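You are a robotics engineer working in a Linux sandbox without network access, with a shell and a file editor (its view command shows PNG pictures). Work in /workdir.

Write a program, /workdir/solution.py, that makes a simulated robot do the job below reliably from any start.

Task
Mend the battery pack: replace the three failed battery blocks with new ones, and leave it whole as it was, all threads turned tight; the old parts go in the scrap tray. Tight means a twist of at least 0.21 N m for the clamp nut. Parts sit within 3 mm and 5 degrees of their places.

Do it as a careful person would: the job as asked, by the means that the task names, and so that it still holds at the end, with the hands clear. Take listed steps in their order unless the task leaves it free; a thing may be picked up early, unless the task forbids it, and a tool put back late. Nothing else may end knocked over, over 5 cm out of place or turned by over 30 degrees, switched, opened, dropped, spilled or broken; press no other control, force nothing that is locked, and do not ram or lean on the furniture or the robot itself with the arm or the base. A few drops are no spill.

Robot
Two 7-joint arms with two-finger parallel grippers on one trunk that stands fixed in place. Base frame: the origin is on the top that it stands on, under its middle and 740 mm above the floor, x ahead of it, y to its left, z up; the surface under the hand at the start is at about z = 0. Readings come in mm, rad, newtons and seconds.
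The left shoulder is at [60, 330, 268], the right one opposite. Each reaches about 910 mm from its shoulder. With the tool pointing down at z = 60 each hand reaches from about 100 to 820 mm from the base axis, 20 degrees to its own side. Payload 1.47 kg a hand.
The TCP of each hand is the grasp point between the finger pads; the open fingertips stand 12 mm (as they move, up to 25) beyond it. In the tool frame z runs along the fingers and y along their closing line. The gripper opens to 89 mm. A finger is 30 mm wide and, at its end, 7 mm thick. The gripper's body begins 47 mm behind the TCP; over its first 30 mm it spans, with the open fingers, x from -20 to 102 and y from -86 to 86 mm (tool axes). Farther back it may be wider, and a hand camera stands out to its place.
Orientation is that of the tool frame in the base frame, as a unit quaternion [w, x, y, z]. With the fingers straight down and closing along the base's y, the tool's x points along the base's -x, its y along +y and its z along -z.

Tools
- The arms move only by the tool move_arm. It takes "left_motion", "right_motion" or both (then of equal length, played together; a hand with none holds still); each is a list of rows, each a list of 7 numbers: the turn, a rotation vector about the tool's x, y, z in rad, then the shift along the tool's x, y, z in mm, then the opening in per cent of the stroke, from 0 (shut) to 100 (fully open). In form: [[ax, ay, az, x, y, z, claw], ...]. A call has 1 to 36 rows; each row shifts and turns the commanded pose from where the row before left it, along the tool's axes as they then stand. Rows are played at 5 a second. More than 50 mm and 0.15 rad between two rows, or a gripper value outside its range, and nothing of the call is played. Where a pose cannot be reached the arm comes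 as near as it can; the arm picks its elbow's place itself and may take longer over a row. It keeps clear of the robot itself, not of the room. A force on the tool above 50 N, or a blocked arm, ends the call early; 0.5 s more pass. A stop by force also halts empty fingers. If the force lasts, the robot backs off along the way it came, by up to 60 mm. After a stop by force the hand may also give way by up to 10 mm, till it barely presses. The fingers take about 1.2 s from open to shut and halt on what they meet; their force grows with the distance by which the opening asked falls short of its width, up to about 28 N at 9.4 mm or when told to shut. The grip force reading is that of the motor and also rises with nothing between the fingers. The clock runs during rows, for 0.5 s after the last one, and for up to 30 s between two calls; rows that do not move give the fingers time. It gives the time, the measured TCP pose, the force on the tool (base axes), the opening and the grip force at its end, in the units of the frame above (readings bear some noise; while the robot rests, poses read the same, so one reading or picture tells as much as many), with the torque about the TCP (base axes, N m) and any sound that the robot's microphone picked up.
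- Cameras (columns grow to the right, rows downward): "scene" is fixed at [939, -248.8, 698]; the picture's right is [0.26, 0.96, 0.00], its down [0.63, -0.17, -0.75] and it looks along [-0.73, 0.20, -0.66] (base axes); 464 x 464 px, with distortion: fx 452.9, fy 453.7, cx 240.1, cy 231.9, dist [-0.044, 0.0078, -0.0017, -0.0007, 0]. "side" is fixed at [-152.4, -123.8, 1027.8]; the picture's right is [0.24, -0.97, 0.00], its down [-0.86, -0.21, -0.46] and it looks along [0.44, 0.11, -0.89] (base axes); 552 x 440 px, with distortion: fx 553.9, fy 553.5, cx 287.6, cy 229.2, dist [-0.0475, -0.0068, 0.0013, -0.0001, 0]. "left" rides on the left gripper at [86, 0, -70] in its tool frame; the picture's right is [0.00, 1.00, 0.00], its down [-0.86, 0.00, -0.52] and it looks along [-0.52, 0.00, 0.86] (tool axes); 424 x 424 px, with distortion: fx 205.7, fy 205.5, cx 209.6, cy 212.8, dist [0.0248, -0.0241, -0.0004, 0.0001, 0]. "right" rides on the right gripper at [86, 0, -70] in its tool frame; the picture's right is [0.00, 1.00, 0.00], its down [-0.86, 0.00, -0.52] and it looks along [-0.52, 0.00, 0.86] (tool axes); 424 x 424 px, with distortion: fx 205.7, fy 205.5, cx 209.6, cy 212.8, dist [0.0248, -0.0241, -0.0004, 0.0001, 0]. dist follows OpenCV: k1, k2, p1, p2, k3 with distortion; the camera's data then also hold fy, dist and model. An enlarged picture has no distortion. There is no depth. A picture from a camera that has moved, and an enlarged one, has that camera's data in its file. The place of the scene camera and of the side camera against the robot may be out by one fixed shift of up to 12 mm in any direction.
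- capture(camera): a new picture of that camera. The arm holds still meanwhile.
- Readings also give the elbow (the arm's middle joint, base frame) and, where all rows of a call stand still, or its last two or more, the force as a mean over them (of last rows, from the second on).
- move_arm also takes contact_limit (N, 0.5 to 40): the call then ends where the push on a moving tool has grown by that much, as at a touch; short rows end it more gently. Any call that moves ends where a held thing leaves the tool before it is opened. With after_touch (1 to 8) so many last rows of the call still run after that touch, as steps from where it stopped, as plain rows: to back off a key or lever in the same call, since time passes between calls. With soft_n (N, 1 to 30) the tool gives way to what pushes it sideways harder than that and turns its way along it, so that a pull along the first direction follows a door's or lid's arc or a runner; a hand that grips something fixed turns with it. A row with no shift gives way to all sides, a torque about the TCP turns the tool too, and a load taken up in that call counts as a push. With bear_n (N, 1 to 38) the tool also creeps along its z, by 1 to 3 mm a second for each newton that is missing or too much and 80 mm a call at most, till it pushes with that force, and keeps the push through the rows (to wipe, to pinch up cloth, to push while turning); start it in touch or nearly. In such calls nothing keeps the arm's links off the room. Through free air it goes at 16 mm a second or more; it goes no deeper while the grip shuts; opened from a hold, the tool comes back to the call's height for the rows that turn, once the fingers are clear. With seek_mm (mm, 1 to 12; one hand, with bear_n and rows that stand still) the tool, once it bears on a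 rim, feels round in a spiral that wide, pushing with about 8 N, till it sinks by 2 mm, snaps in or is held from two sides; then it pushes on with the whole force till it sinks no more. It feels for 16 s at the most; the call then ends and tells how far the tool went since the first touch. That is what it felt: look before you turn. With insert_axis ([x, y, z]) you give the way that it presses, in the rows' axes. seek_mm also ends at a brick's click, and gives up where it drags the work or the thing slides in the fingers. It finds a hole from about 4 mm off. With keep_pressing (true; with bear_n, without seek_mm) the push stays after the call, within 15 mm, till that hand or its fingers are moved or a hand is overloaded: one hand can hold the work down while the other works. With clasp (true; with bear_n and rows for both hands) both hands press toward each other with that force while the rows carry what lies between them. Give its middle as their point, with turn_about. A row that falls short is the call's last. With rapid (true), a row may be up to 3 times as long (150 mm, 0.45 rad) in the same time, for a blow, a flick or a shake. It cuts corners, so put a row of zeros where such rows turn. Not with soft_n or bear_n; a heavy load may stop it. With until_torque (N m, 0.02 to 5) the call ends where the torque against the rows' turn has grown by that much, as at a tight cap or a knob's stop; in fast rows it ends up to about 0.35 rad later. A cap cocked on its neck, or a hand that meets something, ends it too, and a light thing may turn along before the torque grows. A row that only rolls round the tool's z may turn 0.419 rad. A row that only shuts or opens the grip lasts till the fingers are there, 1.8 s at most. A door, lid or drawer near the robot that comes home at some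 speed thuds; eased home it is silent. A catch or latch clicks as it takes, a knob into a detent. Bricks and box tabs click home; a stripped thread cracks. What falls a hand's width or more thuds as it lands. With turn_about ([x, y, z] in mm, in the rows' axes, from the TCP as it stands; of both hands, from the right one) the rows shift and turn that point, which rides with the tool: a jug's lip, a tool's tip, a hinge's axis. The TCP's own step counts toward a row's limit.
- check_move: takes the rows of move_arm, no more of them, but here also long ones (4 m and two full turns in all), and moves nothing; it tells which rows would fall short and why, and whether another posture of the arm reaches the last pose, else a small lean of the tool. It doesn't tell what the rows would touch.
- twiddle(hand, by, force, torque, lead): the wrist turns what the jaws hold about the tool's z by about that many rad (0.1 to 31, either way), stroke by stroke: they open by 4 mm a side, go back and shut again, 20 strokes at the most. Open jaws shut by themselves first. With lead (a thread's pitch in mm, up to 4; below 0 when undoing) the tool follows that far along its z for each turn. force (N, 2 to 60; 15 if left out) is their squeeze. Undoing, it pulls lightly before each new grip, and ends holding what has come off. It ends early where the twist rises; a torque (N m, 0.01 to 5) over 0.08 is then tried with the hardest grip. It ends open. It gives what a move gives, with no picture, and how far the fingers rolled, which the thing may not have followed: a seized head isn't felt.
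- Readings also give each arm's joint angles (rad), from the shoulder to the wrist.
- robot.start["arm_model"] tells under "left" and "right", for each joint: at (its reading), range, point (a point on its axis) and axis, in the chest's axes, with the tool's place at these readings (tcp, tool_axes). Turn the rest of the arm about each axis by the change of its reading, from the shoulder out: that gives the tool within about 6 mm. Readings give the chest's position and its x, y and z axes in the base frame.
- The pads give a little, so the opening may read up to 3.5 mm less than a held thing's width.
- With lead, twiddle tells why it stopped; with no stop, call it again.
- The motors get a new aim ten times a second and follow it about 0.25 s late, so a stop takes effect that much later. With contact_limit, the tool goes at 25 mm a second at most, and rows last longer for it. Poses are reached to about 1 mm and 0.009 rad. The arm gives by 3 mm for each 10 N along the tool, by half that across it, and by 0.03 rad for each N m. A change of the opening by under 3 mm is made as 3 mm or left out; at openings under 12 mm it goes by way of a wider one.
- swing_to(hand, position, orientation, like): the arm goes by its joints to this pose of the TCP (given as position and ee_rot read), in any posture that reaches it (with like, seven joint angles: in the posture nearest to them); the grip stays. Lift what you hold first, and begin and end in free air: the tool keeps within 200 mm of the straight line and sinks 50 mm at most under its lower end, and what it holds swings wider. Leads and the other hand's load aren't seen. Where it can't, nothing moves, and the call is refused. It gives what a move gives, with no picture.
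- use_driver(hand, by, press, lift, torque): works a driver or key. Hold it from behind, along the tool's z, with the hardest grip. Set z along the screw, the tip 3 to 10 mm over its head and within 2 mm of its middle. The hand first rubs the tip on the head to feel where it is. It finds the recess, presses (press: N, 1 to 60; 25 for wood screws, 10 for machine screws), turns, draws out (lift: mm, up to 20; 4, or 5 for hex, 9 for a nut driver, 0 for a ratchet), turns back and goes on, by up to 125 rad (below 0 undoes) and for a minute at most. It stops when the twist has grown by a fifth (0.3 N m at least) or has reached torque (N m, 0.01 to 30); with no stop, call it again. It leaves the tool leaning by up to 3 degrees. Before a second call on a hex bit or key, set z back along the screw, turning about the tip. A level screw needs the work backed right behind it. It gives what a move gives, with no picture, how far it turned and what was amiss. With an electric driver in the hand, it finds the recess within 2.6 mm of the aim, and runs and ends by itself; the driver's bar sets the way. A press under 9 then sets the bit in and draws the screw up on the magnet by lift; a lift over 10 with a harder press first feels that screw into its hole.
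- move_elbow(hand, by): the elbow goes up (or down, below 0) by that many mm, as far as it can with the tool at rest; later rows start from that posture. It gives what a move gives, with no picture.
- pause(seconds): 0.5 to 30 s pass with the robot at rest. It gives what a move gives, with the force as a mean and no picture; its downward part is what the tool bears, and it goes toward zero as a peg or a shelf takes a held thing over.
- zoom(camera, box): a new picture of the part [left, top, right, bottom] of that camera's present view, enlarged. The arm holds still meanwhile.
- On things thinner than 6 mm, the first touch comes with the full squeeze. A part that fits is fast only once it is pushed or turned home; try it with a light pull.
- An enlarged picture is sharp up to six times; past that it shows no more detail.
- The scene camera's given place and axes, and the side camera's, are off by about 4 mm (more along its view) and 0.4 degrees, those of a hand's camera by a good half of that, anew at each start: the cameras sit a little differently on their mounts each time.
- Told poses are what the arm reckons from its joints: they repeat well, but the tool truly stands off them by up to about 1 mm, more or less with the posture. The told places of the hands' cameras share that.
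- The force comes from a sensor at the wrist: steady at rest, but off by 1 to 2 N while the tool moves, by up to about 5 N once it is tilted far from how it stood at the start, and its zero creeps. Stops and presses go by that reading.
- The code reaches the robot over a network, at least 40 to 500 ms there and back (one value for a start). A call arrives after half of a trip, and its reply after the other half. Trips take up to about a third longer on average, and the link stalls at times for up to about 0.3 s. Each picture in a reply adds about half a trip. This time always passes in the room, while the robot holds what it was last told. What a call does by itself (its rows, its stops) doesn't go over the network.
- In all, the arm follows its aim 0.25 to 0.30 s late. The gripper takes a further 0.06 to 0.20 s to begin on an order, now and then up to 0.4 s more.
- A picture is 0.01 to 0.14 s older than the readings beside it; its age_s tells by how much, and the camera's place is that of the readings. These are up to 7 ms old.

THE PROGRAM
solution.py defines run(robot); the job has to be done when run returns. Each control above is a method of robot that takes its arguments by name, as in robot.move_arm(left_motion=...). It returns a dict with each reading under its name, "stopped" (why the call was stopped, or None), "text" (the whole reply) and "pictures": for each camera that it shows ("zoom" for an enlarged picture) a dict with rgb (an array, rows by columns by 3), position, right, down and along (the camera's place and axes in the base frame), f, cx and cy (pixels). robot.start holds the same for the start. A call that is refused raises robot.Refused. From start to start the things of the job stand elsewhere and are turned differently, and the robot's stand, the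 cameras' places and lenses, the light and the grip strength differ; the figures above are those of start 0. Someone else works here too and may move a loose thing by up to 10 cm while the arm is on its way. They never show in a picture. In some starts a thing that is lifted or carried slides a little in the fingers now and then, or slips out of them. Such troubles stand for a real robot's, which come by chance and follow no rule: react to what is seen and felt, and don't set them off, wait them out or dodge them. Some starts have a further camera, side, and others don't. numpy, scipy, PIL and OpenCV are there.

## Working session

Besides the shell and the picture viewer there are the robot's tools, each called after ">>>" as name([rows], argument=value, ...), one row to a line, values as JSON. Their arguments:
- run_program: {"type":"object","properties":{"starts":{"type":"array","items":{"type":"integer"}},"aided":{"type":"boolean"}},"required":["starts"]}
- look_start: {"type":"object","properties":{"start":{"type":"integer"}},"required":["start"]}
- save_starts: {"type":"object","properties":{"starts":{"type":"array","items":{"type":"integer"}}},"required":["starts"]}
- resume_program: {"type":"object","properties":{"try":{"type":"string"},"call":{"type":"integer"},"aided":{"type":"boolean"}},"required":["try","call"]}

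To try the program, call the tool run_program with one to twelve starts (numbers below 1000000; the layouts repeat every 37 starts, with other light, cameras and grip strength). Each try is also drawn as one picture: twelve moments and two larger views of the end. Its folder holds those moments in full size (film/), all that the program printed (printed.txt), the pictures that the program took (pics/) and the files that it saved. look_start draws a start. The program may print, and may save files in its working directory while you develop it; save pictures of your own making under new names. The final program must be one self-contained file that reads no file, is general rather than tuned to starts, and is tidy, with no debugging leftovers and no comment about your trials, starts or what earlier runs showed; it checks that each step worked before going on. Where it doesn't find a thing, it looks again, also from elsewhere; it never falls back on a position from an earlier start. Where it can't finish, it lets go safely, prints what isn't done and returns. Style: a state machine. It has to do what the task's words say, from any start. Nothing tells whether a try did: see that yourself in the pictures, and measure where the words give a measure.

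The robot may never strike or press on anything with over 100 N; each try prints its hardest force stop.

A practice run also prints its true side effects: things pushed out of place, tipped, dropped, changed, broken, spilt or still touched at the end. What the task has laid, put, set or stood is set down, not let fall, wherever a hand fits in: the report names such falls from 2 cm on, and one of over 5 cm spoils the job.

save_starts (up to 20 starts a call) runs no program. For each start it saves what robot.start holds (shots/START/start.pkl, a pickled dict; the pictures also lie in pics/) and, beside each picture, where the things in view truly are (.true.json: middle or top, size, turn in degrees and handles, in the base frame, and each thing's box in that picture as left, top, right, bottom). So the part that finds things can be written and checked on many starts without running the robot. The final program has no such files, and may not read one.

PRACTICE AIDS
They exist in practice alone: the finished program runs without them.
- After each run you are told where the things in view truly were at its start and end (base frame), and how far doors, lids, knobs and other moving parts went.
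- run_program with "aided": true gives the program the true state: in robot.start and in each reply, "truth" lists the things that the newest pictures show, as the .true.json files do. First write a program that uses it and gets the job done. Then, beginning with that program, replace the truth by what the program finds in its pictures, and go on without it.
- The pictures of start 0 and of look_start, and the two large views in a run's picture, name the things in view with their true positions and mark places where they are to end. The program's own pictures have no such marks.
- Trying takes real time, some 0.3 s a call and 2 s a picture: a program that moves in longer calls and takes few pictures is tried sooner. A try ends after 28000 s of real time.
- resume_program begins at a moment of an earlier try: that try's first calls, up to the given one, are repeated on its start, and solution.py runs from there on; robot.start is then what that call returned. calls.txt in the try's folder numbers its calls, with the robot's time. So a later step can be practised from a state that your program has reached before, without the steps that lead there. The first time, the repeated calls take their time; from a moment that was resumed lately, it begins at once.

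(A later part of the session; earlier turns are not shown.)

```bash
cd /workdir && wc -l src/*.py && sed -n 1,420p src/g_job.py
```

```text
   115 src/a_geom.py
   255 src/b_models.py
   321 src/c_vision.py
   290 src/d_arm.py
   198 src/e_bench.py
   371 src/f_hands.py
   449 src/g_job.py
  1999 total


# ---------------------------------------------------------------- the job

class State(Enum):
    SURVEY = auto()
    CALIBRATE = auto()
    READ_BLOCKS = auto()
    MAKE_ROOM = auto()
    UNDO_NUT = auto()
    LIFT_BAR = auto()
    SCRAP_BLOCK = auto()
    FIT_BLOCK = auto()
    FIT_BAR = auto()
    PRESS_BAR = auto()
    START_NUT = auto()
    TIGHTEN_NUT = auto()
    PUT_ASIDE = auto()
    SEARCH = auto()
    CLEAR_AWAY = auto()
    RECOVER = auto()
    FINISH = auto()


class Job(Hands):
    """The state machine. Each state is a method of the same name; what comes next follows from where the parts are."""

    STATES, SETBACKS = 200, 25      # at the most
    VIEWPOINTS = ((240, 200, 36), (430, 330, 200), (400, 150, 120), (300, 480, 290))   # x, y to the own side, winding

    def __init__(self, robot):
        pack, self.tray = Part('pack', PACK, np.eye(4)), Part('scrap tray', TRAY)
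        self.nuts = [Part('clamp nut', NUT, pose(0, y, NUT_SEAT)) for y in (-STUD, STUD)]
        self.clamp = Part('clamp bar', CLAMP_BAR, CLAMP_SEAT)
        self.bus_bars = [Part('red bus bar', RED_BAR, RED_SEAT), Part('black bus bar', BLACK_BAR, BLACK_SEAT)]
        self.blocks = [Part('block', NEW_BLOCK, pose(0, y, FLOOR)) for y in SLOTS]
        self.spares = [Part('new block', NEW_BLOCK) for _ in range(3)]
        self.failed, self.setbacks = [], 0
        self.parts = [pack, self.tray, *self.blocks, *self.spares, self.clamp, *self.bus_bars, *self.nuts]
        super().__init__(robot, pack, self.parts)

    def steps(self):
        """The steps of the job that are still to come, in their order, each with what it works on."""
        if any(part.pose is None for part in self.parts):
            yield State.SURVEY, self.pack
        yield from ((State.CALIBRATE, arm) for arm in self.arms if arm.pack is None)
        if not self.failed:
            yield State.READ_BLOCKS, self.pack
        if any(nut.arm is None for nut in self.nuts):
            yield State.MAKE_ROOM, self.pack
        spares = [block for block in self.spares if block.place != 'pack']
        if spares:
            yield from ((State.UNDO_NUT, nut) for nut in self.nuts if nut.place == 'pack')
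            yield from ((State.LIFT_BAR, bar) for bar in (self.clamp, *self.bus_bars) if bar.place == 'pack')
        yield from ((State.SCRAP_BLOCK, block) for block in self.failed if block.place != 'tray')
        yield from ((State.FIT_BLOCK, block) for block in spares)
        yield from ((State.FIT_BAR, bar) for bar in (*self.bus_bars, self.clamp) if bar.place != 'pack')
        yield from ((State.PRESS_BAR, bar) for bar in self.bus_bars if bar.place == 'pack' and not bar.fast)
        yield from ((State.START_NUT, nut) for nut in self.nuts if nut.place != 'pack')
        yield from ((State.TIGHTEN_NUT, nut) for nut in self.nuts if not nut.fast)

    def heed_pops(self):
        """Once a bus bar is heard to come off its pins, neither counts as fast."""
        for arm in self.arms:
            for bar in self.bus_bars if arm.popped else ():
                bar.fast = False
            arm.popped = False

    def next_state(self):
        """A full hand, a lost part and one that lies in the way come before the next step."""
        self.heed_pops()
        state, subject = next(self.steps(), (State.FINISH, None))
        if self.arm.load is not None:
            return State.PUT_ASIDE, self.arm.load
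        for part in self.parts:
            if part.lost and state is not State.SURVEY:
                return State.SEARCH, part
        for part in self.parts:
            if part.place == 'astray' and part is not subject:
                return State.SCRAP_BLOCK if part in self.failed else State.CLEAR_AWAY, part
        return state, subject

    def run(self, refused):
        state, subject = self.next_state()
        for _ in range(self.STATES):
            if state is State.FINISH or self.setbacks > self.SETBACKS:
                break
            try:
                getattr(self, state.name.lower())(subject)
                state, subject = self.next_state()
            except (Trouble, refused) as trouble:
                print(f'{state.name}: {trouble}')
                self.setbacks += 1
                state, subject = State.RECOVER, trouble
        self.finish(refused)

    # -- looking

    def overview(self, x, y, winding):
        views = []
        for self.arm in self.arms:
            if self.arm.load is None:
                self.arm.opening = STROKE
                self.travel(self.arm.upright(x, self.arm.sign * y, 380, winding))
                views.append(self.look(None))
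        return views

    def find(self, views, parts, place, centre, half):
        """Places parts of one kind where the views show such a thing standing that is not yet known."""
        model, missing = parts[0].model, [part for part in parts if part.pose is None]
        hits = detect(views, model, centre, half, 2.5 if model.width else 4.0, len(parts) + 6) if missing else ()
        for score, T in hits:
            if missing and score > 0.55 and gap(apply(T, model.skin[:400, :3]), self.bench.things()).min() > -4:
                part = missing.pop(0)
                part.place, part.pose, part.lost = place, T, False
        return not missing

    def survey(self, _):
        """Looks over the table with both hands, from more and more sides, until every part is found."""
        views = self.overview(*self.VIEWPOINTS[0])
        for viewpoint in self.VIEWPOINTS[1:]:
            views += self.overview(*viewpoint)
            if self.pack.pose is None and self.find(views, [self.pack], 'pack', (350, 0), (220, 330)):
                for part in self.bench.contents(self.pack):
                    part.pose, part.lost = self.pack.pose @ part.home, False
            if self.pack.pose is not None and all([self.find(views, [self.tray], 'tray', (340, 0), (320, 630)),
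                                                   self.find(views, self.spares, 'table', (340, 0), (320, 630))]):
                return self.bench.chart(views, self.pack.pose)
        raise Trouble('not everything is to be seen')

    def calibrate(self, arm):
        """Finds the pack as an arm reckons it, from fine marks seen with the wrist all round.

        Before the work has begun, that also gives the error in the mount of the arm's camera.
        """
        self.use(arm)
        arm.opening, gauge = STROKE, gauge_model(*(bar.place == 'pack' for bar in self.bus_bars))
        if not self.failed:
            arm.mount, T = np.eye(4), self.pack.pose
            self.travel(arm.upright(*T[:2, 3], 290, 40))
            views = [arm.look(apply(T, patch(0, 0, PIN_TOP, 120, 360)))]
            T = detect(views, PACK, T[:2, 3], (24, 24), 3)[0][1]
            T, arm.mount, _ = fit(views, gauge, T, (5, 5, 0.01, 0.01, 0.01, 2), (6, 3, 1.5), MOUNT)
            self.bench.shift(self.pack, levelled(T, 0))
        T, views = self.pack.pose, []
        for k, (winding, height) in enumerate(product((40, 130, 220, 310), (190, 140))):
            end = 100 if (k + 1) // 2 % 2 else -100
            self.approach(arm.upright(*apply(T, (0, end, height)), winding))
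            views.append(self.look(apply(T, patch(0, 1.1 * end, PIN_TOP, 96, 84))))
        T, mount, quality = fit(views, gauge, T, (5, 5, 0.01, 0.15, 0.15, 2), (8, 5, 3, 1.5, 1), MOUNT)
        if quality < 0.6:
            self.pack.lost = True
            raise Trouble(f'the pack is not seen well by the {arm.side} camera')
        if not self.failed:
            arm.mount = arm.mount @ mount
        arm.pack = levelled(T @ pose(z=PIN_TOP), 0)
        self.use(arm)

    def read_blocks(self, _):
        """Tells the failed blocks by their orange labels, which show between the bars."""
        arm, views = self.arm, []
        poses = np.array([block.pose for block in self.blocks])
        for winding in (310, 220, 130, 40):
            self.travel(arm.upright(*arm.pack[:2, 3], 260, winding))
            views.append(self.look(apply(arm.pack, PACK.corners)))
            orange, green = (np.divide(*weigh(views, skin[skin[:, 6] == MATERIALS.index(label)], poses, False))
                             for skin, label in ((FAILED_BLOCK.skin, 'orange'), (NEW_BLOCK.skin, 'green')))
            if (orange > green).sum() == len(self.spares) and abs(orange - green).min() > 0.25:
                self.failed = [block for block, failed in zip(self.blocks, orange > green) if failed]
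                for block, spare in zip(self.failed, self.spares):
                    block.name, block.model, spare.home = 'failed block', FAILED_BLOCK, block.home
                return
        raise Trouble('the failed blocks cannot be told')

    def search(self, part):
        """Looks for a part round where it was, then over the whole table, and at last closely from all sides."""
        holder, before = part in (self.pack, self.tray), self.pack.pose
        if part.place == 'pack' and not holder:
            self.search(self.pack)
            part.lost = alike(before, self.pack.pose, 2, 1)
            if not part.lost:
                return
        aboard = self.bench.contents(part)
        model = joined([(other.model, inv(part.pose) @ other.pose) for other in aboard]) if holder else part.model
        centre, turn = apply(part.pose, model.centre)[:2], 13 * self.setbacks
        for other in aboard:
            other.lost = True
        for arm in self.arms if part is self.pack else ():
            arm.pack = None

        def look_round(centre, *viewpoint):
            self.use(self.arm if self.arm.load else self.nearest(pose(*centre)))
            self.arm.opening = 0 if self.arm.load else STROKE
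            return self.orbit(centre, *viewpoint, turn)

        views = look_round(centre, 300, 0, None)
        T = seek(views, model, centre, (50, 120, 250), holder)
        for viewpoint in self.VIEWPOINTS:
            if T is None:
                views += self.overview(*viewpoint)
                T = seek(views, model, (330, 0), [(330, 600)], holder)
        if T is not None:
            centre = apply(T, model.centre)[:2]
            self.check_others(views, (model, T))
            views = look_round(centre, 210, 50, apply(T, model.centre + (model.corners - model.centre) * 1.4))
            T = seek(views, model, centre, [model.half.max() + 20], holder)
        if T is None:
            raise Trouble(f'the {part.name} is nowhere to be seen')
        if (holder or model.period == 180) and T[:3, 0] @ part.pose[:3, 0] < 0:
            T = T @ pose(yaw=180)
        if not holder:
            T = lay_flat(views, model, T, self.floor_under(apply(T, model.centre)))
        fitted, _, quality = fit(views, model, T, STANDING if holder else LYING)
        T = fitted if quality > GOOD_FIT and tilt(T) < 45 else T
        for other in aboard:
            other.lost = False
        if holder:
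            self.bench.shift(part, levelled(T, 0))
        else:
            self.settle(part, T)

    def check_others(self, views, found):
        """Counts loose parts as lost that the views do not show where they were."""
        for part in self.parts:
            if part.place in ('table', 'astray') and not part.lost:
                seen = weigh(views, part.model.skin, part.pose[None])[1][0] * 300 ** 2 > part.model.half[:2].prod()
                hidden = gap(apply(part.pose, part.model.corners), [found]).min() < 20
                part.lost = seen and not hidden and likeness(views, part.model, part.pose)[0] < 0.22

    def floor_under(self, point):
        for holder, floor in ((self.pack, FLOOR), (self.tray, TRAY_FLOOR)):
            if (abs(apply(inv(holder.pose), point)) < holder.model.half)[:2].all():
                return floor
        return 0

    def in_tray(self, part):
        body = apply(inv(self.tray.pose) @ part.pose, part.model.skin[:, :3])
        return (abs(body[:, :2]) < TRAY.half[:2]).all() and body[:, 2].min() < 12

    def settle(self, part, T):
        """Takes note of where a part was found."""
        part.pose, seat = T, self.pack.pose @ part.home
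        in_tray = self.in_tray(part)
        if part in self.nuts:
            seat[2, 3] = np.clip(T[2, 3], NUT_SEAT, NUT_START)
        if (part.place == 'pack' or part in self.failed) and tilt(T) < 5 and alike(T, seat, 3, 360):
            part.place, part.pose = 'pack', seat
        elif in_tray and part in self.failed and not part.fell:
            part.place = 'tray'
        elif tilt(T) < 8 and T[2, 3] < 3.5 and not in_tray and gap(T[None, :3, 3], [(PACK, self.pack.pose)])[0] > 0:
            part.place, part.pose = 'table', levelled(T, 0)
        else:
            part.place = 'astray'

    # -- taking apart

    def make_room(self, _):
        """Chooses an arm and a spot on the table for each part that has to come off, the long ones first."""
        for part in (self.clamp, *self.bus_bars, *self.nuts):
            arms = [self.nearest(part.pose)] if part.model is NUT else self.arms
            choices = [(*best, arm) for arm, grip in product(arms, part.model.usual_grips[:2])
                       if arm.takes(part.pose @ grip.pose) or part.model is NUT
                       for best in islice(self.bench.free_spots(arm, part, np.eye(4), grip.pose), 1)]
            if not choices:
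                raise Trouble(f'there is no room for the {part.name}')
            _, part.spot, part.arm = min(choices, key=lambda choice: choice[0])

    @staticmethod
    def righting(part):
        """Prices a grip by how near it brings a part to standing, and an arm by whether it knows the part's seat."""
        return lambda arm, grip: 120 * grip.rests[0][0] + 15 * (part.arm not in (None, arm))

    def undo_nut(self, nut):
        arm = nut.arm
        nut.fast = False
        if not self.reach_for(nut, [arm], lambda _, grip: 1000 * grip.cost):
            return
        for _ in range(16):
            self.regrip(nut, -1)
            self.turn(nut, -arm.room(-1))
            if nut.pose[2, 3] > NUT_START - THREAD and not self.on_thread():
                break
        else:
            raise Trouble('the clamp nut does not come off')
        arm.load, arm.held, nut.place = nut, inv(arm.grip.pose), 'hand'
        nut.pose = arm.pose @ arm.held
        self.rise()

    def lift_bar(self, bar):
        arm = bar.arm
        if self.reach_for(bar, [arm], lambda _, grip: 1000 * grip.cost):
            self.squeeze(bar)
            arm.hold(bar, bar.pose)
            arm.play(arm.line(raised(arm.aim, 16), 4))
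            self.rise()

    def clear_away(self, part):
        self.pick(part, self.arms, self.righting(part))

    def put_aside(self, part):
        """Lays the load on the table, as near to standing as the grip allows, where it can be taken again."""
        arm = self.arm

        def promising(steps, spot):
            ways = self.bench.grasps(part, spot, [arm], self.righting(part))
            return steps % 1 or any(grip.cost == 0 or grip.rests[0][0] < steps for _, grip, _ in islice(ways, 1))

        def spots():
            for choosy, (steps, rest) in product((True, False), arm.grip.rests):
                free = (spot for _, spot in self.bench.free_spots(arm, part, rest, inv(arm.held)))
                yield from (spot for spot in islice(free, 40) if not choosy or promising(steps, spot))

        spot = self.bring_over(spots())
        part.spot = None
        self.set_down(spot, 'table')

    def scrap_block(self, block):
        """Sets a block down in the tray. One that fell into it is set down anew, unless no hand gets to it."""
        if block.tries > 2 and self.in_tray(block):
            block.place = 'tray'
            return
        arm = self.nearest(self.tray.pose)
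        if not self.pick(block, self.arms, lambda other, _: 300 * (other is not arm)) or self.arm is not arm:
            return
        for _ in range(3):
            before = self.tray.pose
            spot = self.bring_over(spot for _, rest in arm.grip.rests
                                   for _, spot in self.bench.free_spots(arm, block, rest, inv(arm.held), self.tray))
            if not self.sight(self.tray, demand=FAIR_FIT):
                self.search(self.tray)
            if alike(before, self.tray.pose, 6, 3):
                break
        else:
            raise Trouble('the scrap tray does not stay put')
        self.set_down(spot, 'tray')
        if not self.sight(self.tray, demand=FAIR_FIT) or not alike(before, self.tray.pose, 12, 5):
            block.place, block.lost = 'astray', True

    # -- putting together

    def fetch(self, part):
        """Takes a part up; tells whether it is held so that it can go into its seat."""
        def suits(arm, grip):
            seat = arm.pack @ part.home
            return grip.cost == 0 and (arm is part.arm if part.model is NUT else arm.takes(seat @ grip.pose))

        def rank(arm, grip):
            return self.righting(part)(arm, grip) + 40 * (not suits(arm, grip))

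        return self.pick(part, self.arms, rank) and suits(self.arm, self.arm.grip)

    def fit_block(self, block):
        if self.fetch(block):
            seat = self.arm.pack @ block.home
            self.insert(seat, POCKET, 4, prepare=self.see_load)
            self.let_go('pack', seat)
            self.rise()
            if not self.sight(block, demand=GOOD_FIT):
                raise Trouble('the new block does not stand right in the pack')

    def fit_bar(self, bar):
        if self.fetch(bar):
            seat = self.arm.pack @ bar.home
            rim = (STUD_TOP if bar is self.clamp else PIN_TOP) - seat[2, 3]
            self.feel_load(seat, rim)
            self.insert(seat, rim, 4, lambda: bar is self.clamp or self.snaps())
            self.let_go('pack', seat)
            self.rise()
            bar.fast = bar is not self.clamp or self.touch(bar) < 3
            self.rise()
            if not bar.fast:
                bar.place, bar.lost = 'astray', True
                raise Trouble('the clamp bar does not lie flat')

    def press_bar(self, bar):
        """Presses a bus bar home again; if it stays high, it is looked for as one that lies astray."""
        self.use(bar.arm)
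        self.touch(bar)
        self.snaps()
        self.rise()
        bar.fast = self.touch(bar) < 1.5
        self.rise()
        if not bar.fast:
            bar.place, bar.lost = 'astray', True
            raise Trouble(f'the {bar.name} is not home')

    def start_nut(self, nut):
        """Sets a nut on its stud and runs it down; the first one not so far that it would tip the clamp bar."""
        def caught():
            nonlocal turned
            turned = arm.spin(raised(arm.aim, -0.5), (arm.pose @ arm.held)[:2, 3], arm.room(1), THREAD)[0]
            return self.on_thread()

        if not self.fetch(nut):
            return
        arm, turned = self.arm, 0
        stud = (arm.pack @ nut.home)[:2, 3]
        goal = arm.upright(*stud, 0, 180 + arm.sign * Arm.WRIST) @ arm.held
        self.insert(pose(*stud, NUT_START, heading(goal)), 0, SLIDE, caught)
        self.let_go('pack', pose(*stud, NUT_START - THREAD * turned / 360))
        while (angle := 360 * (nut.pose[2, 3] - NUT_SEAT - 0.3) / THREAD) > 30:
            self.regrip(nut, 1)
            if self.turn(nut, min(angle, arm.room(1)), until_torque=SNUG):
                break
        if all(other.place == 'pack' for other in self.nuts):
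            self.wring(nut, SNUG)
        arm.set_fingers(NUT.width + 12)
        self.rise()

    def tighten_nut(self, nut):
        """Turns a nut well past the twist asked, or past enough of it if the fingers slip before."""
        if self.reach_for(nut, [nut.arm], lambda _, grip: 1000 * grip.cost):
            nut.fast = self.wring(nut, TIGHT) > ENOUGH
            self.arm.set_fingers(NUT.width + 12)
            self.rise()
            if not nut.fast:
                raise Trouble('the clamp nut does not get tight')

    # -- setbacks and the end
```

```bash
cd /workdir && cat dev/odd.sh dev/sum.sh; W=210 N=60 dev/odd.sh 045_start192 045_start197
```

```text
#!/bin/bash
# only the unusual lines of a digest
for r in "$@"; do dev/sum.sh $r | awk '/^####|TROUBLE|Error|Traceback|REFUSED|search|clear_away|press_bar|GRIP|DRAG| I .*I .*I |chk chk|<thud|<crack/' | sed 's/ \[\([0-9]*\) t[0-9]*\]/ @\1/; s/tool\[[^]]*\]//; s/z-\?[0-9.]* //g' | cut -c1-${W:-190} | uniq | head -${N:-40}; done
#!/bin/bash
# compact digest of a run's log
for r in "$@"; do echo "#### $r"; awk '
/^===/{printf "\n%s %s %s [%s t%s]", $2, $3=="call"?"":$3, ($4=="call"||$3=="call")?"":$4, $(NF-2), $NF; next}
/TROUBLE|Traceback|Error|REFUSED/{printf "\n   %s", substr($0,1,150); next}
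/GAUGE/ && !/d\[.*mount.*xx/{for(i=1;i<=NF;i++) if($i~/^q0|^q1/) q=$i; if(match($0,/at\[.*\]/)) printf " %s %s", q, substr($0,RSTART,RLENGTH); next}
/SETTLE|TOUCH/{s=$0; gsub(/ +/," ",s); printf " %s", substr(s,1,110); next}
/_LOAD/{s=$0; gsub(/[\[\]]/," ",s); split(s,a," +"); printf " z%s", a[5]; next}
/GRIP/ && !/cost0 /{s=$0; gsub(/ +/," ",s); printf " {%s}", s; next}
/insert\/advance/{printf " I"; next}
/drag\//{printf " DRAG"; next}
/heard/{match($0,/heard: [a-z]+/); printf " <%s>", substr($0,RSTART+7,RLENGTH-7)}
/wring\/turn|turn\/spin n1 /{for(i=1;i<=NF;i++) if($i~/^T-?0/) printf " %d", 100*substr($i,2)}
/ check /{printf " chk"}
END{print ""}' runs/$r/log.txt; done
#### 045_start192
fit_bar black bus @330 I I I <snap>
fit_bar clamp bar @361 I I I I I I I I I I I I I
   !!! TROUBLE fit_bar the clamp bar does not go into its place
fit_bar clamp bar @457 I I I I I I I I I I I I I
   !!! TROUBLE fit_bar the clamp bar does not go into its place
#### 045_start197
   !!! TROUBLE put_aside the red bus bar met something on its way down
   !!! TROUBLE recover the red bus bar slipped out of the fingers
search new block @203  SETTLE new block table [ 85.19 123.87 0. -66.38] tilt 1 err[-0.21 0.26 0.07] dyaw-0.4 tilt0
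search new block @229  SETTLE new block table [380.86 271.11 0. 11.97] tilt 1 err[ 0.55 -0.33 -0.29] dyaw-0.0 tilt0
search clamp bar @257  SETTLE clamp bar table [194.61 15.13 0. -89.86] tilt 0 err[-0.42 0.07 0.21] dyaw0.1 tilt0
search red bus @285  SETTLE red bus bar table [150.74 10.09 0. 89.92] tilt 0 err[-0.18 0.07 -0.49] dyaw-0.1 tilt0
search clamp nut @309  SETTLE clamp nut table [ 485.66 -189.47 0. -171.83] tilt 1 err[ 0.4 0.64 -0.65] dyaw0.0 tilt0
fit_block new block @452 chk chk chk { GRIP left new block table cost17 width25.2 open45.2 steps0  lean15 wind248}
   !!! TROUBLE put_aside the new block slipped out of the fingers
search new block @467  SETTLE new block astray [324.65 425.46 12.6 20.46] tilt 90 err[-0.81 2.59 -0.4 ] dyaw-68.5 tilt90
fit_block new block @494 { GRIP left new block astray cost23 width62.2 open82.2 steps1  lean35 wind181}
search new block @507  SETTLE new block astray [ 319.51 413.14 48.1 -151.07] tilt 90 err[-1.61 -0.9 0.1 ] dyaw-1.1 tilt90
fit_block new block @535 { GRIP left new block astray cost22 width25.2 open45.2 steps0  lean35 wind190}
   !!! TROUBLE fit_block the new block slipped out of the fingers
search new block @544  SETTLE new block astray [ 271.74 401.98 12.6 -160.95] tilt 90 err[-0.99 2.62 -0.4 ] dyaw1.1 tilt90
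fit_block new block @570 { GRIP left new block astray cost23 width62.2 open82.2 steps1  lean35 wind188}
search new block @583  SETTLE new block astray [304.78 432.08 48.1 30.01] tilt 90 err[-1.64 -1.42 0.1 ] dyaw0.0 tilt90
fit_block new block @609 { GRIP left new block astray cost22 width25.2 open45.2 steps0  lean35 wind186}
search new block @622  SETTLE new block table [335.53 461.49 0. 120.08] tilt 1 err[ 0.2 1.13 -0.37] dyaw0.1 tilt0
   !!! TROUBLE fit_bar the black bus bar slipped out of the fingers
search black bus @711  SETTLE black bus bar table [427.58 358.87 0. 18.88] tilt 0 err[-0.43 -0.11 -0.29] dyaw-0.1 tilt0
```

```bash
cd /workdir && sed -n 420,449p src/g_job.py; cat src/f_hands.py
```

```text
    def recover(self, trouble):
        """Frees the working hand. Unless a part merely slipped out, the pack may have been pushed."""
        arm = self.arm
        arm.opening = arm.width + 3.5 if arm.load is None and arm.width > 6 and arm.opening == 0 else arm.opening
        arm.set_fingers(arm.opening)
        self.rise()
        if not isinstance(trouble, Slip) and arm.pack is not None and alike(arm.pose, arm.pack, 300, 360):
            self.arms[0].pack = self.arms[1].pack = None
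        if isinstance(trouble, Blocked) or arm.contorted:
            self.unwind()

    def abandon(self):
        """Lowers the load until it meets something, and lets go."""
        self.arm.feel(raised(self.arm.aim, -self.arm.aim[2, 3]), 4)
        self.let_go('astray')

    def finish(self, refused):
        left = [f"{state.name.lower().replace('_', ' ')} ({part.name})" for state, part in self.steps()]
        for step in (lambda: self.arm.load and self.put_aside(self.arm.load), lambda: self.arm.load and self.abandon(),
                     lambda: self.recover(None), lambda: [self.park(arm) for arm in self.arms]):
            try:
                step()
            except (Trouble, refused) as trouble:
                print(f'FINISH: {trouble}')
        print('Not done: ' + ', '.join(left) if left else 'The pack is mended.')


def run(robot):
    Job(robot).run(robot.Refused)


# ---------------------------------------------------------------- handling

# How far each freedom of a pose may be off before a fit: x, y, z, roll, pitch, yaw.
STANDING, END_SEEN = (5, 5, 0.01, 0.01, 0.01, 4), (0.1, 5, 0.7, 0.01, 0.01, 2)
LYING, IN_HAND, MOUNT = (3, 3, 3, 3, 3, 3), (0.2, 0.5, 4, 0.1, 0.1, 0.5), (3, 3, 4, 0.3, 0.3, 0.3)
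GOOD_FIT, FAIR_FIT = 0.45, 0.15
SNUG, ENOUGH, TIGHT = 0.15, 0.27, 0.36      # twists, in N m
# Shifts of a part along and across itself, and of its ends in a turn, that are tried when it does not go in.
NUDGES = ((0, 0, 0), (1.1, 0, 0), (-1.1, 0, 0), (0, 1.1, 0), (0, -1.1, 0), (0, 0, 1), (0, 0, -1),
          *product((1.1, -1.1), (1.1, -1.1), (0,)), (2.3, 0, 0), (-2.3, 0, 0))


class Hands:
    """The skills that the steps of the job are made of. One arm works at a time; the other is parked."""

    def __init__(self, robot, pack, parts):
        self.pack = pack
        self.arms = [Arm(robot, side) for side in ('left', 'right')]
        self.bench = Bench(parts, self.arms)

    # -- getting about

    def unwind(self):
        """Takes the working arm up, and back into the plain posture."""
        arm = self.arm
        with suppress(Blocked):
            arm.fly(arm.line(raised(arm.aim, max(600 - apply(arm.aim, WRIST_POINT)[2], 0))))
        arm.swing(self.bench.unwinding(arm))

    def route(self, target):
        """Poses to a target in free air, once the working arm is in a posture to set out from."""
        if self.arm.contorted and self.arm.load is None:
            self.unwind()
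        self.arm.lift_elbow()
        return self.bench.route(self.arm, target)

    def travel(self, target):
        self.arm.fly(self.route(target))

    def approach(self, T):
        self.travel(self.bench.hover(self.arm, T))

    def rise(self):
        self.arm.fly(self.arm.line(self.bench.hover(self.arm, self.arm.aim), 12))

    def park(self, arm):
        """Takes an arm out of the other's way, to its own side."""
        for _ in range(2):
            if not arm.parked:
                self.arm = arm
                self.travel(arm.upright(330, arm.sign * 500, 380, np.clip(arm.winding(arm.aim), 60, 300)))
                arm.lift_elbow()
                arm.parked = not arm.contorted

    def use(self, arm):
        self.park(self.arms[arm is self.arms[0]])
        self.arm = arm
        if arm.pack is not None:
            self.bench.shift(self.pack, arm.pack)

    def nearest(self, T):
        return min(self.arms, key=lambda arm: arm.span(T))

    def can_go(self, T):
        """Whether the working arm gets to a pose, coming from above."""
        above = self.bench.hover(self.arm, T)
        route = self.route(above)
        return route is not None and self.arm.reaches(route + self.arm.line(T, 20, above))

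    def first_reachable(self, choices):
        """The first of some (arm, tool pose, opening, choice) that can be reached; that arm is then the working one."""
        missed = []
        for arm, tool, opening, choice in choices:
            if len(missed) > 24:
                break
            if not any(other is arm and alike(T, tool, 70, 14) for other, T in missed):
                self.use(arm)
                arm.opening = opening
                if self.can_go(tool):
                    return choice
                missed.append((arm, tool))
        return None

    def advance(self, target, slack, overshoot=0.0, rim=0.0):
        """Goes in to a pose from above, feeling its way; tells whether it came within slack mm of it.

        From the height of a rim on it goes slowly, and it pushes harder only once it is past that.
        """
        arm = self.arm
        way = (arm.back(target, 1) - target)[:3, 3]
        above, end = arm.back(target, (arm.aim - target)[:3, 3] @ way), arm.back(target, -overshoot)
        if not alike(arm.aim, above, 0.15, 0.1):
            arm.fly(arm.line(above))
        slow = arm.back(target, rim + 3) if rim else end
        arm.play(arm.line(slow, 8) + arm.line(end, 1.8, slow), contact_limit=4)
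        if slack <= (arm.pose - target)[:3, 3] @ way < (rim - 4 if rim else np.inf):
            arm.feel(end, 9, 2 if rim else 8)
        return (arm.pose - target)[:3, 3] @ way < slack

    # -- looking

    def look(self, focus, *skip):
        return self.arm.look(focus).expect(self.bench.things(*skip), self.bench.top)

    def orbit(self, centre, height, aside, focus, turn):
        """Views from all round a place, as far as the arm gets there."""
        arm, views = self.arm, []
        windings = np.array([30, 120, 210, 300]) + turn % 30
        for winding in windings[::-1 if arm.winding(arm.aim) > 180 else 1]:
            x, y = apply(arm.upright(*centre, 0, winding), (aside, 0, 0))[:2]
            offset = np.array([max(x, 210), y]) - arm.shoulder
            x, y = arm.shoulder + offset * np.clip(np.linalg.norm(offset), 270, 600) / np.linalg.norm(offset)
            tool = self.bench.hover(arm, arm.upright(x, y, height, winding))
            if self.can_go(tool):
                self.travel(tool)
                views.append(self.look(focus))
        return views

    def sight(self, part, spread=STANDING, demand=0.0):
        """Looks at a part where it is thought to be; tells whether it is there.

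        Its pose is put right if it stands a little off, but in the pack it has to be in its seat.
        Where its outline does not fit well, but as well as demanded, its colours decide.
        """
        model, views = part.model, [self.look(apply(part.pose, part.model.corners * 1.1), part)]
        nearby = refine(views, model, np.array([part.pose] * 4), ((4, 600, 8, 8), (2, 2000, 8, 2)), True)[0]
        guesses = [(part.pose, (2, 1.5, 1))] * (part.place == 'pack') + [(part.pose, WIDE), (nearby, WIDE)]
        best = 0.0
        for T, spans in guesses if part.place != 'astray' else ():
            T, _, quality = fit(views, model, T, spread, spans)
            if quality > GOOD_FIT:
                T = levelled(T, part.pose[2, 3])
                if part.place == 'pack':
                    part.lost = not alike(T, part.pose, 3, 360)
                elif not alike(T, part.pose, 1.2, 1):
                    self.bench.shift(part, T)
                return not part.lost
            best = max(best, quality * alike(T, part.pose, 6, 3))
        (here, area), (there, _) = (np.ravel(weigh(views, model.skin, T[None])) for T in (part.pose, nearby))
        part.lost = best < demand or likeness(views, model, part.pose)[0] < 0.5 or here + 0.06 * area < 0.78 * there
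        return not part.lost

    def see_load(self):
        """Sees how far a block has slid down in the fingers."""
        arm, model = self.arm, self.arm.load.model
        views = [arm.look(apply(arm.pose @ arm.held, model.corners), at_load=True)]
        T, _, quality = max((fit(views, model, arm.pose @ pose(z=slide) @ arm.held, IN_HAND, (4, 2, 1, 1))
                             for slide in (0, 4, 8, 12)), key=lambda result: result[2])
        if quality > GOOD_FIT:
            arm.held[2, 3] = (inv(arm.pose) @ T)[2, 3]

    def feel_load(self, seat, rim):
        """Lets a bar touch the posts of its seat beside its holes. That levels it and tells how far it has slid."""
        arm = self.arm
        tool = raised(seat, rim) @ pose(x=6.5) @ inv(arm.held)
        self.approach(tool)
        if not self.advance(tool, SLIDE, overshoot=4, rim=SLIDE) or (arm.pose - tool)[2, 3] < -2.5:
            raise Trouble(f'the {arm.load.name} does not meet its posts')
        arm.held = pose(z=(arm.pose - tool)[2, 3]) @ arm.held
        self.rise()

    # -- taking

    def close_in(self, part):
        """Brings the open fingers round a part, looking on the way; tells whether it stayed where it was."""
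        grip, length = self.arm.grip, part.model.half[0]
        long = length > 100 and part.place != 'astray' and grip.cost == 0
        over_end = self.bench.hover(self.arm, part.pose @ grip.pose @ pose(x=length - 90))
        self.approach(over_end if long and self.can_go(over_end) else part.pose @ grip.pose)
        if not self.sight(part):
            return False
        if long:
            self.approach(part.pose @ grip.pose)
        for way in (0,) if part.place == 'pack' or part.model.half[2] > 25 else (32, 0):
            if not self.advance(backed(part.pose @ grip.pose, way), 2.5):
                part.lost = part.place != 'pack'
                raise Trouble(f'the fingers do not get round the {part.name}')
            if part.place != 'pack' and not self.sight(part, END_SEEN if long else STANDING):
                self.rise()
                return False
        return True

    def reach_for(self, part, arms, rank):
        """Brings open fingers round a part. Where no grip fits, it is drawn into the open instead."""
        ways = self.bench.grasps(part, part.pose, arms, rank)
        grip = self.first_reachable((arm, part.pose @ grip.pose, opening, grip) for arm, grip, opening in ways)
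        if grip is None:
            self.drag(part)
            return False
        self.arm.grip = grip
        try:
            return self.close_in(part)
        except Trouble:
            part.failures.append(grip)
            raise

    def squeeze(self, part):
        arm = self.arm
        arm.set_fingers(0)
        if abs(arm.width - arm.grip.width) > (4 if arm.grip.cost == 0 else 7):
            part.lost = part.place != 'pack'
            part.failures.append(arm.grip)
            raise Trouble(f'the fingers did not close on the {part.name}')

    def pick(self, part, arms, rank):
        """Takes a part up; tells whether it has it. One that lies astray may be caught, so it is lifted gently."""
        part.tries += 1
        if not self.reach_for(part, arms, rank):
            return False
        arm, astray = self.arm, part.place == 'astray'
        self.squeeze(part)
        arm.hold(part, part.pose)
        before = arm.aim
        if astray and arm.feel(self.bench.hover(arm, before), 18):
            arm.feel(before, 10)
            self.let_go('astray')
            part.lost = True
            part.failures.append(arm.grip)
            raise Trouble(f'the {part.name} is caught')
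        self.rise()
        part.tries, part.failures, part.drags = 0, [], []
        return True

    def drag(self, part):
        """Draws a part toward open room, with shut fingertips pressed on it; rather not along a line tried before."""
        if part.place == 'pack':
            raise Trouble(f'no hand gets to the {part.name}')
        things, skin, hand = self.bench.things(part), part.model.skin[:400], gripper_points(0)
        points, middle = apply(part.pose, skin[:, :3]), apply(part.pose, part.model.centre)
        tops = points[skin[:, 3:6] @ part.pose[2, :3] > 0.7 * np.linalg.norm(skin[:, 3:6], axis=1)]
        tops = tops[np.argsort(np.linalg.norm((tops - middle)[:, :2], axis=1) - tops[:, 2])[:60:4]]
        ways = ring(0, 0, 0, 50)
        rooms = gap(points + np.multiply.outer((0.1, 0.3, 0.6, 1), ways)[:, :, None], things).min(-1)
        remote = np.linalg.norm((middle + ways)[:, :2] - (350, 0), axis=1)
        stale = sum((ways @ way / (way @ way)) ** 4 for way in part.drags)
        worth = np.minimum(rooms, 30).sum(0) + 20 * np.minimum(rooms.min(0), 0) - remote / 20 - 100 * stale

        def choices():
            for way, top, yaw, arm in product(ways[np.argsort(-worth)[:3]], tops, range(0, 360, 30), self.arms):
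                tool = pose(*top, yaw) @ pose(z=fingertip(0)) @ DOWN
                end = pose(*way) @ tool
                if all(arm.takes(T) and clearance(T, hand, things) > 1.5 for T in (tool, end)):
                    yield arm, tool, 0, (tool, end)

        choice = self.first_reachable(choices())
        if choice is None:
            raise Trouble(f'no hand gets to the {part.name}')
        arm, (tool, end) = self.arm, choice
        part.drags.append((end - tool)[:3, 3])
        self.approach(tool)
        part.lost = True
        if self.advance(tool, 6, overshoot=6):
            arm.bear(arm.line(raised(end, arm.aim[2, 3] - tool[2, 3]), 4), 7)
        self.rise()

    # -- placing

    def let_go(self, place, seat=None):
        """Opens the fingers as far as there is room. The part is taken to stand in a seat if one is given."""
        arm = self.arm
        part, tool = arm.unload(place), arm.aim
        if seat is not None:
            tool = pose(*(seat - part.pose)[:3, 3]) @ arm.pose
            part.pose = seat
        opening = best_opening(tool, arm.grip.width, self.bench.things())[1]
        sunk = 1.5 - apply(arm.aim, gripper_points(opening))[:, 2].min()
        arm.play(arm.line(raised(arm.aim, max(sunk, 0))))
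        arm.set_fingers(opening)

    def topple(self):
        """Lets go of a bar that stands on an edge, and draws it over with the upper finger."""
        arm, way = self.arm, -self.arm.aim[:3, 2] * (1, 1, 0)
        arm.unload('astray')
        arm.opening, slid = arm.width + 3.5, pose(*16 * way / np.linalg.norm(way)) @ arm.aim
        arm.play(arm.line(slid, 2) + arm.line(raised(slid, 30), 6, slid))

    def bring_over(self, spots):
        """Carries the load over the first of the spots that the arm gets to, and gives that spot."""
        arm = self.arm
        spot = self.first_reachable((arm, spot @ inv(arm.held), 0, spot) for spot in spots)
        if spot is None:
            raise Trouble(f'there is no room for the {arm.load.name}')
        self.approach(spot @ inv(arm.held))
        return spot

    def set_down(self, spot, place):
        """Lays the load on a spot that the hand is over. If it does not stand there as meant, it counts as lost."""
        arm, part = self.arm, self.arm.load
        if not self.advance(spot @ inv(arm.held), SLIDE, overshoot=6):
            self.bench.bare[np.linalg.norm(self.bench.floor - spot[:3, 3], axis=-1) < 40] = 0
            for other in self.bench.parts:
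                near = other.place in ('table', 'tray', 'astray') and np.linalg.norm((other.pose - spot)[:2, 3]) < 250
                other.lost |= near
            raise Trouble(f'the {part.name} met something on its way down')
        if arm.grip.cost == 0:
            self.let_go(place, levelled(arm.pose @ arm.held, spot[2, 3]))
        elif part.model.nearest_rest(spot)[0] % 1:
            self.topple()
        else:
            self.let_go('astray')
        self.rise()
        part.lost = part.place == 'astray' or not self.sight(part)

    def insert(self, goal, rim, slack, holds=lambda: True, prepare=lambda: None):
        """Brings the load down past a rim into its seat, trying round it until it goes in and holds."""
        arm = self.arm
        for along, across, turn in NUDGES:
            seat = goal @ pose(along, across, 0, np.degrees(turn / arm.load.model.half[0]))
            self.approach(seat @ inv(arm.held))
            prepare()
            if self.advance(seat @ inv(arm.held), slack, 5, rim) and holds():
                return
            self.rise()
        raise Trouble(f'the {arm.load.name} does not go into its place')

    def snaps(self):
        """Presses the load down, harder and harder; tells whether it snapped home."""
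        for force in (30, 38):
            self.arm.bear([self.arm.aim] * 6, force)
            if self.arm.heard('snap'):
                return True
        return False

    def touch(self, bar):
        """Sets the shut fingertips on a bar in the pack; gives how much too high its top is."""
        arm, top = self.arm, raised(bar.pose, 2 * bar.model.half[2] + fingertip(0)) @ DOWN
        tool = min((top, top @ pose(yaw=180)), key=lambda T: abs(arm.winding(T) - 180))
        arm.set_fingers(0)
        self.approach(tool)
        self.advance(tool, 2, overshoot=4)
        return (arm.pose - tool)[2, 3]

    # -- threads

    def regrip(self, nut, way):
        """Takes a fresh grip on a nut, with the wrist wound back for a turn clockwise (way 1) or back (way -1)."""
        arm, axis = self.arm, nut.pose[:2, 3]
        if arm.opening < NUT.width:
            arm.set_fingers(NUT.width + 9)
        arm.spin(pose(*axis, nut.pose[2, 3] + NUT.height, heading(arm.aim)) @ DOWN, axis, -way * max(arm.room(-way), 0))
        self.squeeze(nut)

    def turn(self, nut, angle, **options):
        """Turns the nut in the fingers clockwise; tells whether a limit among the options stopped it."""
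        turned, stopped = self.arm.spin(self.arm.aim, nut.pose[:2, 3], angle, THREAD, **options)
        nut.pose = raised(nut.pose, -turned * THREAD / 360)
        return stopped

    def wring(self, nut, goal):
        """Turns a nut on in steps until it bears a twist at rest; gives the most that it bore."""
        arm, most = self.arm, 0.0
        for _ in range(140):
            if arm.opening > 0 or arm.room(1) < 0:
                self.regrip(nut, 1)
            self.turn(nut, 15 if most < 0.13 else 4)
            most = max(most, arm.read('ft_torque')[2])
            if most > goal:
                break
        nut.pose = levelled(nut.pose, NUT_SEAT if most > SNUG else max(nut.pose[2, 3], NUT_SEAT))
        return most

    def on_thread(self):
        """Tries the nut in the fingers with a light pull; if it comes off, it stays lifted."""
        arm, before = self.arm, self.arm.aim
        if not arm.feel(raised(before, 6), 5, 1.5):
            return False
        arm.play([before])
        return True
```

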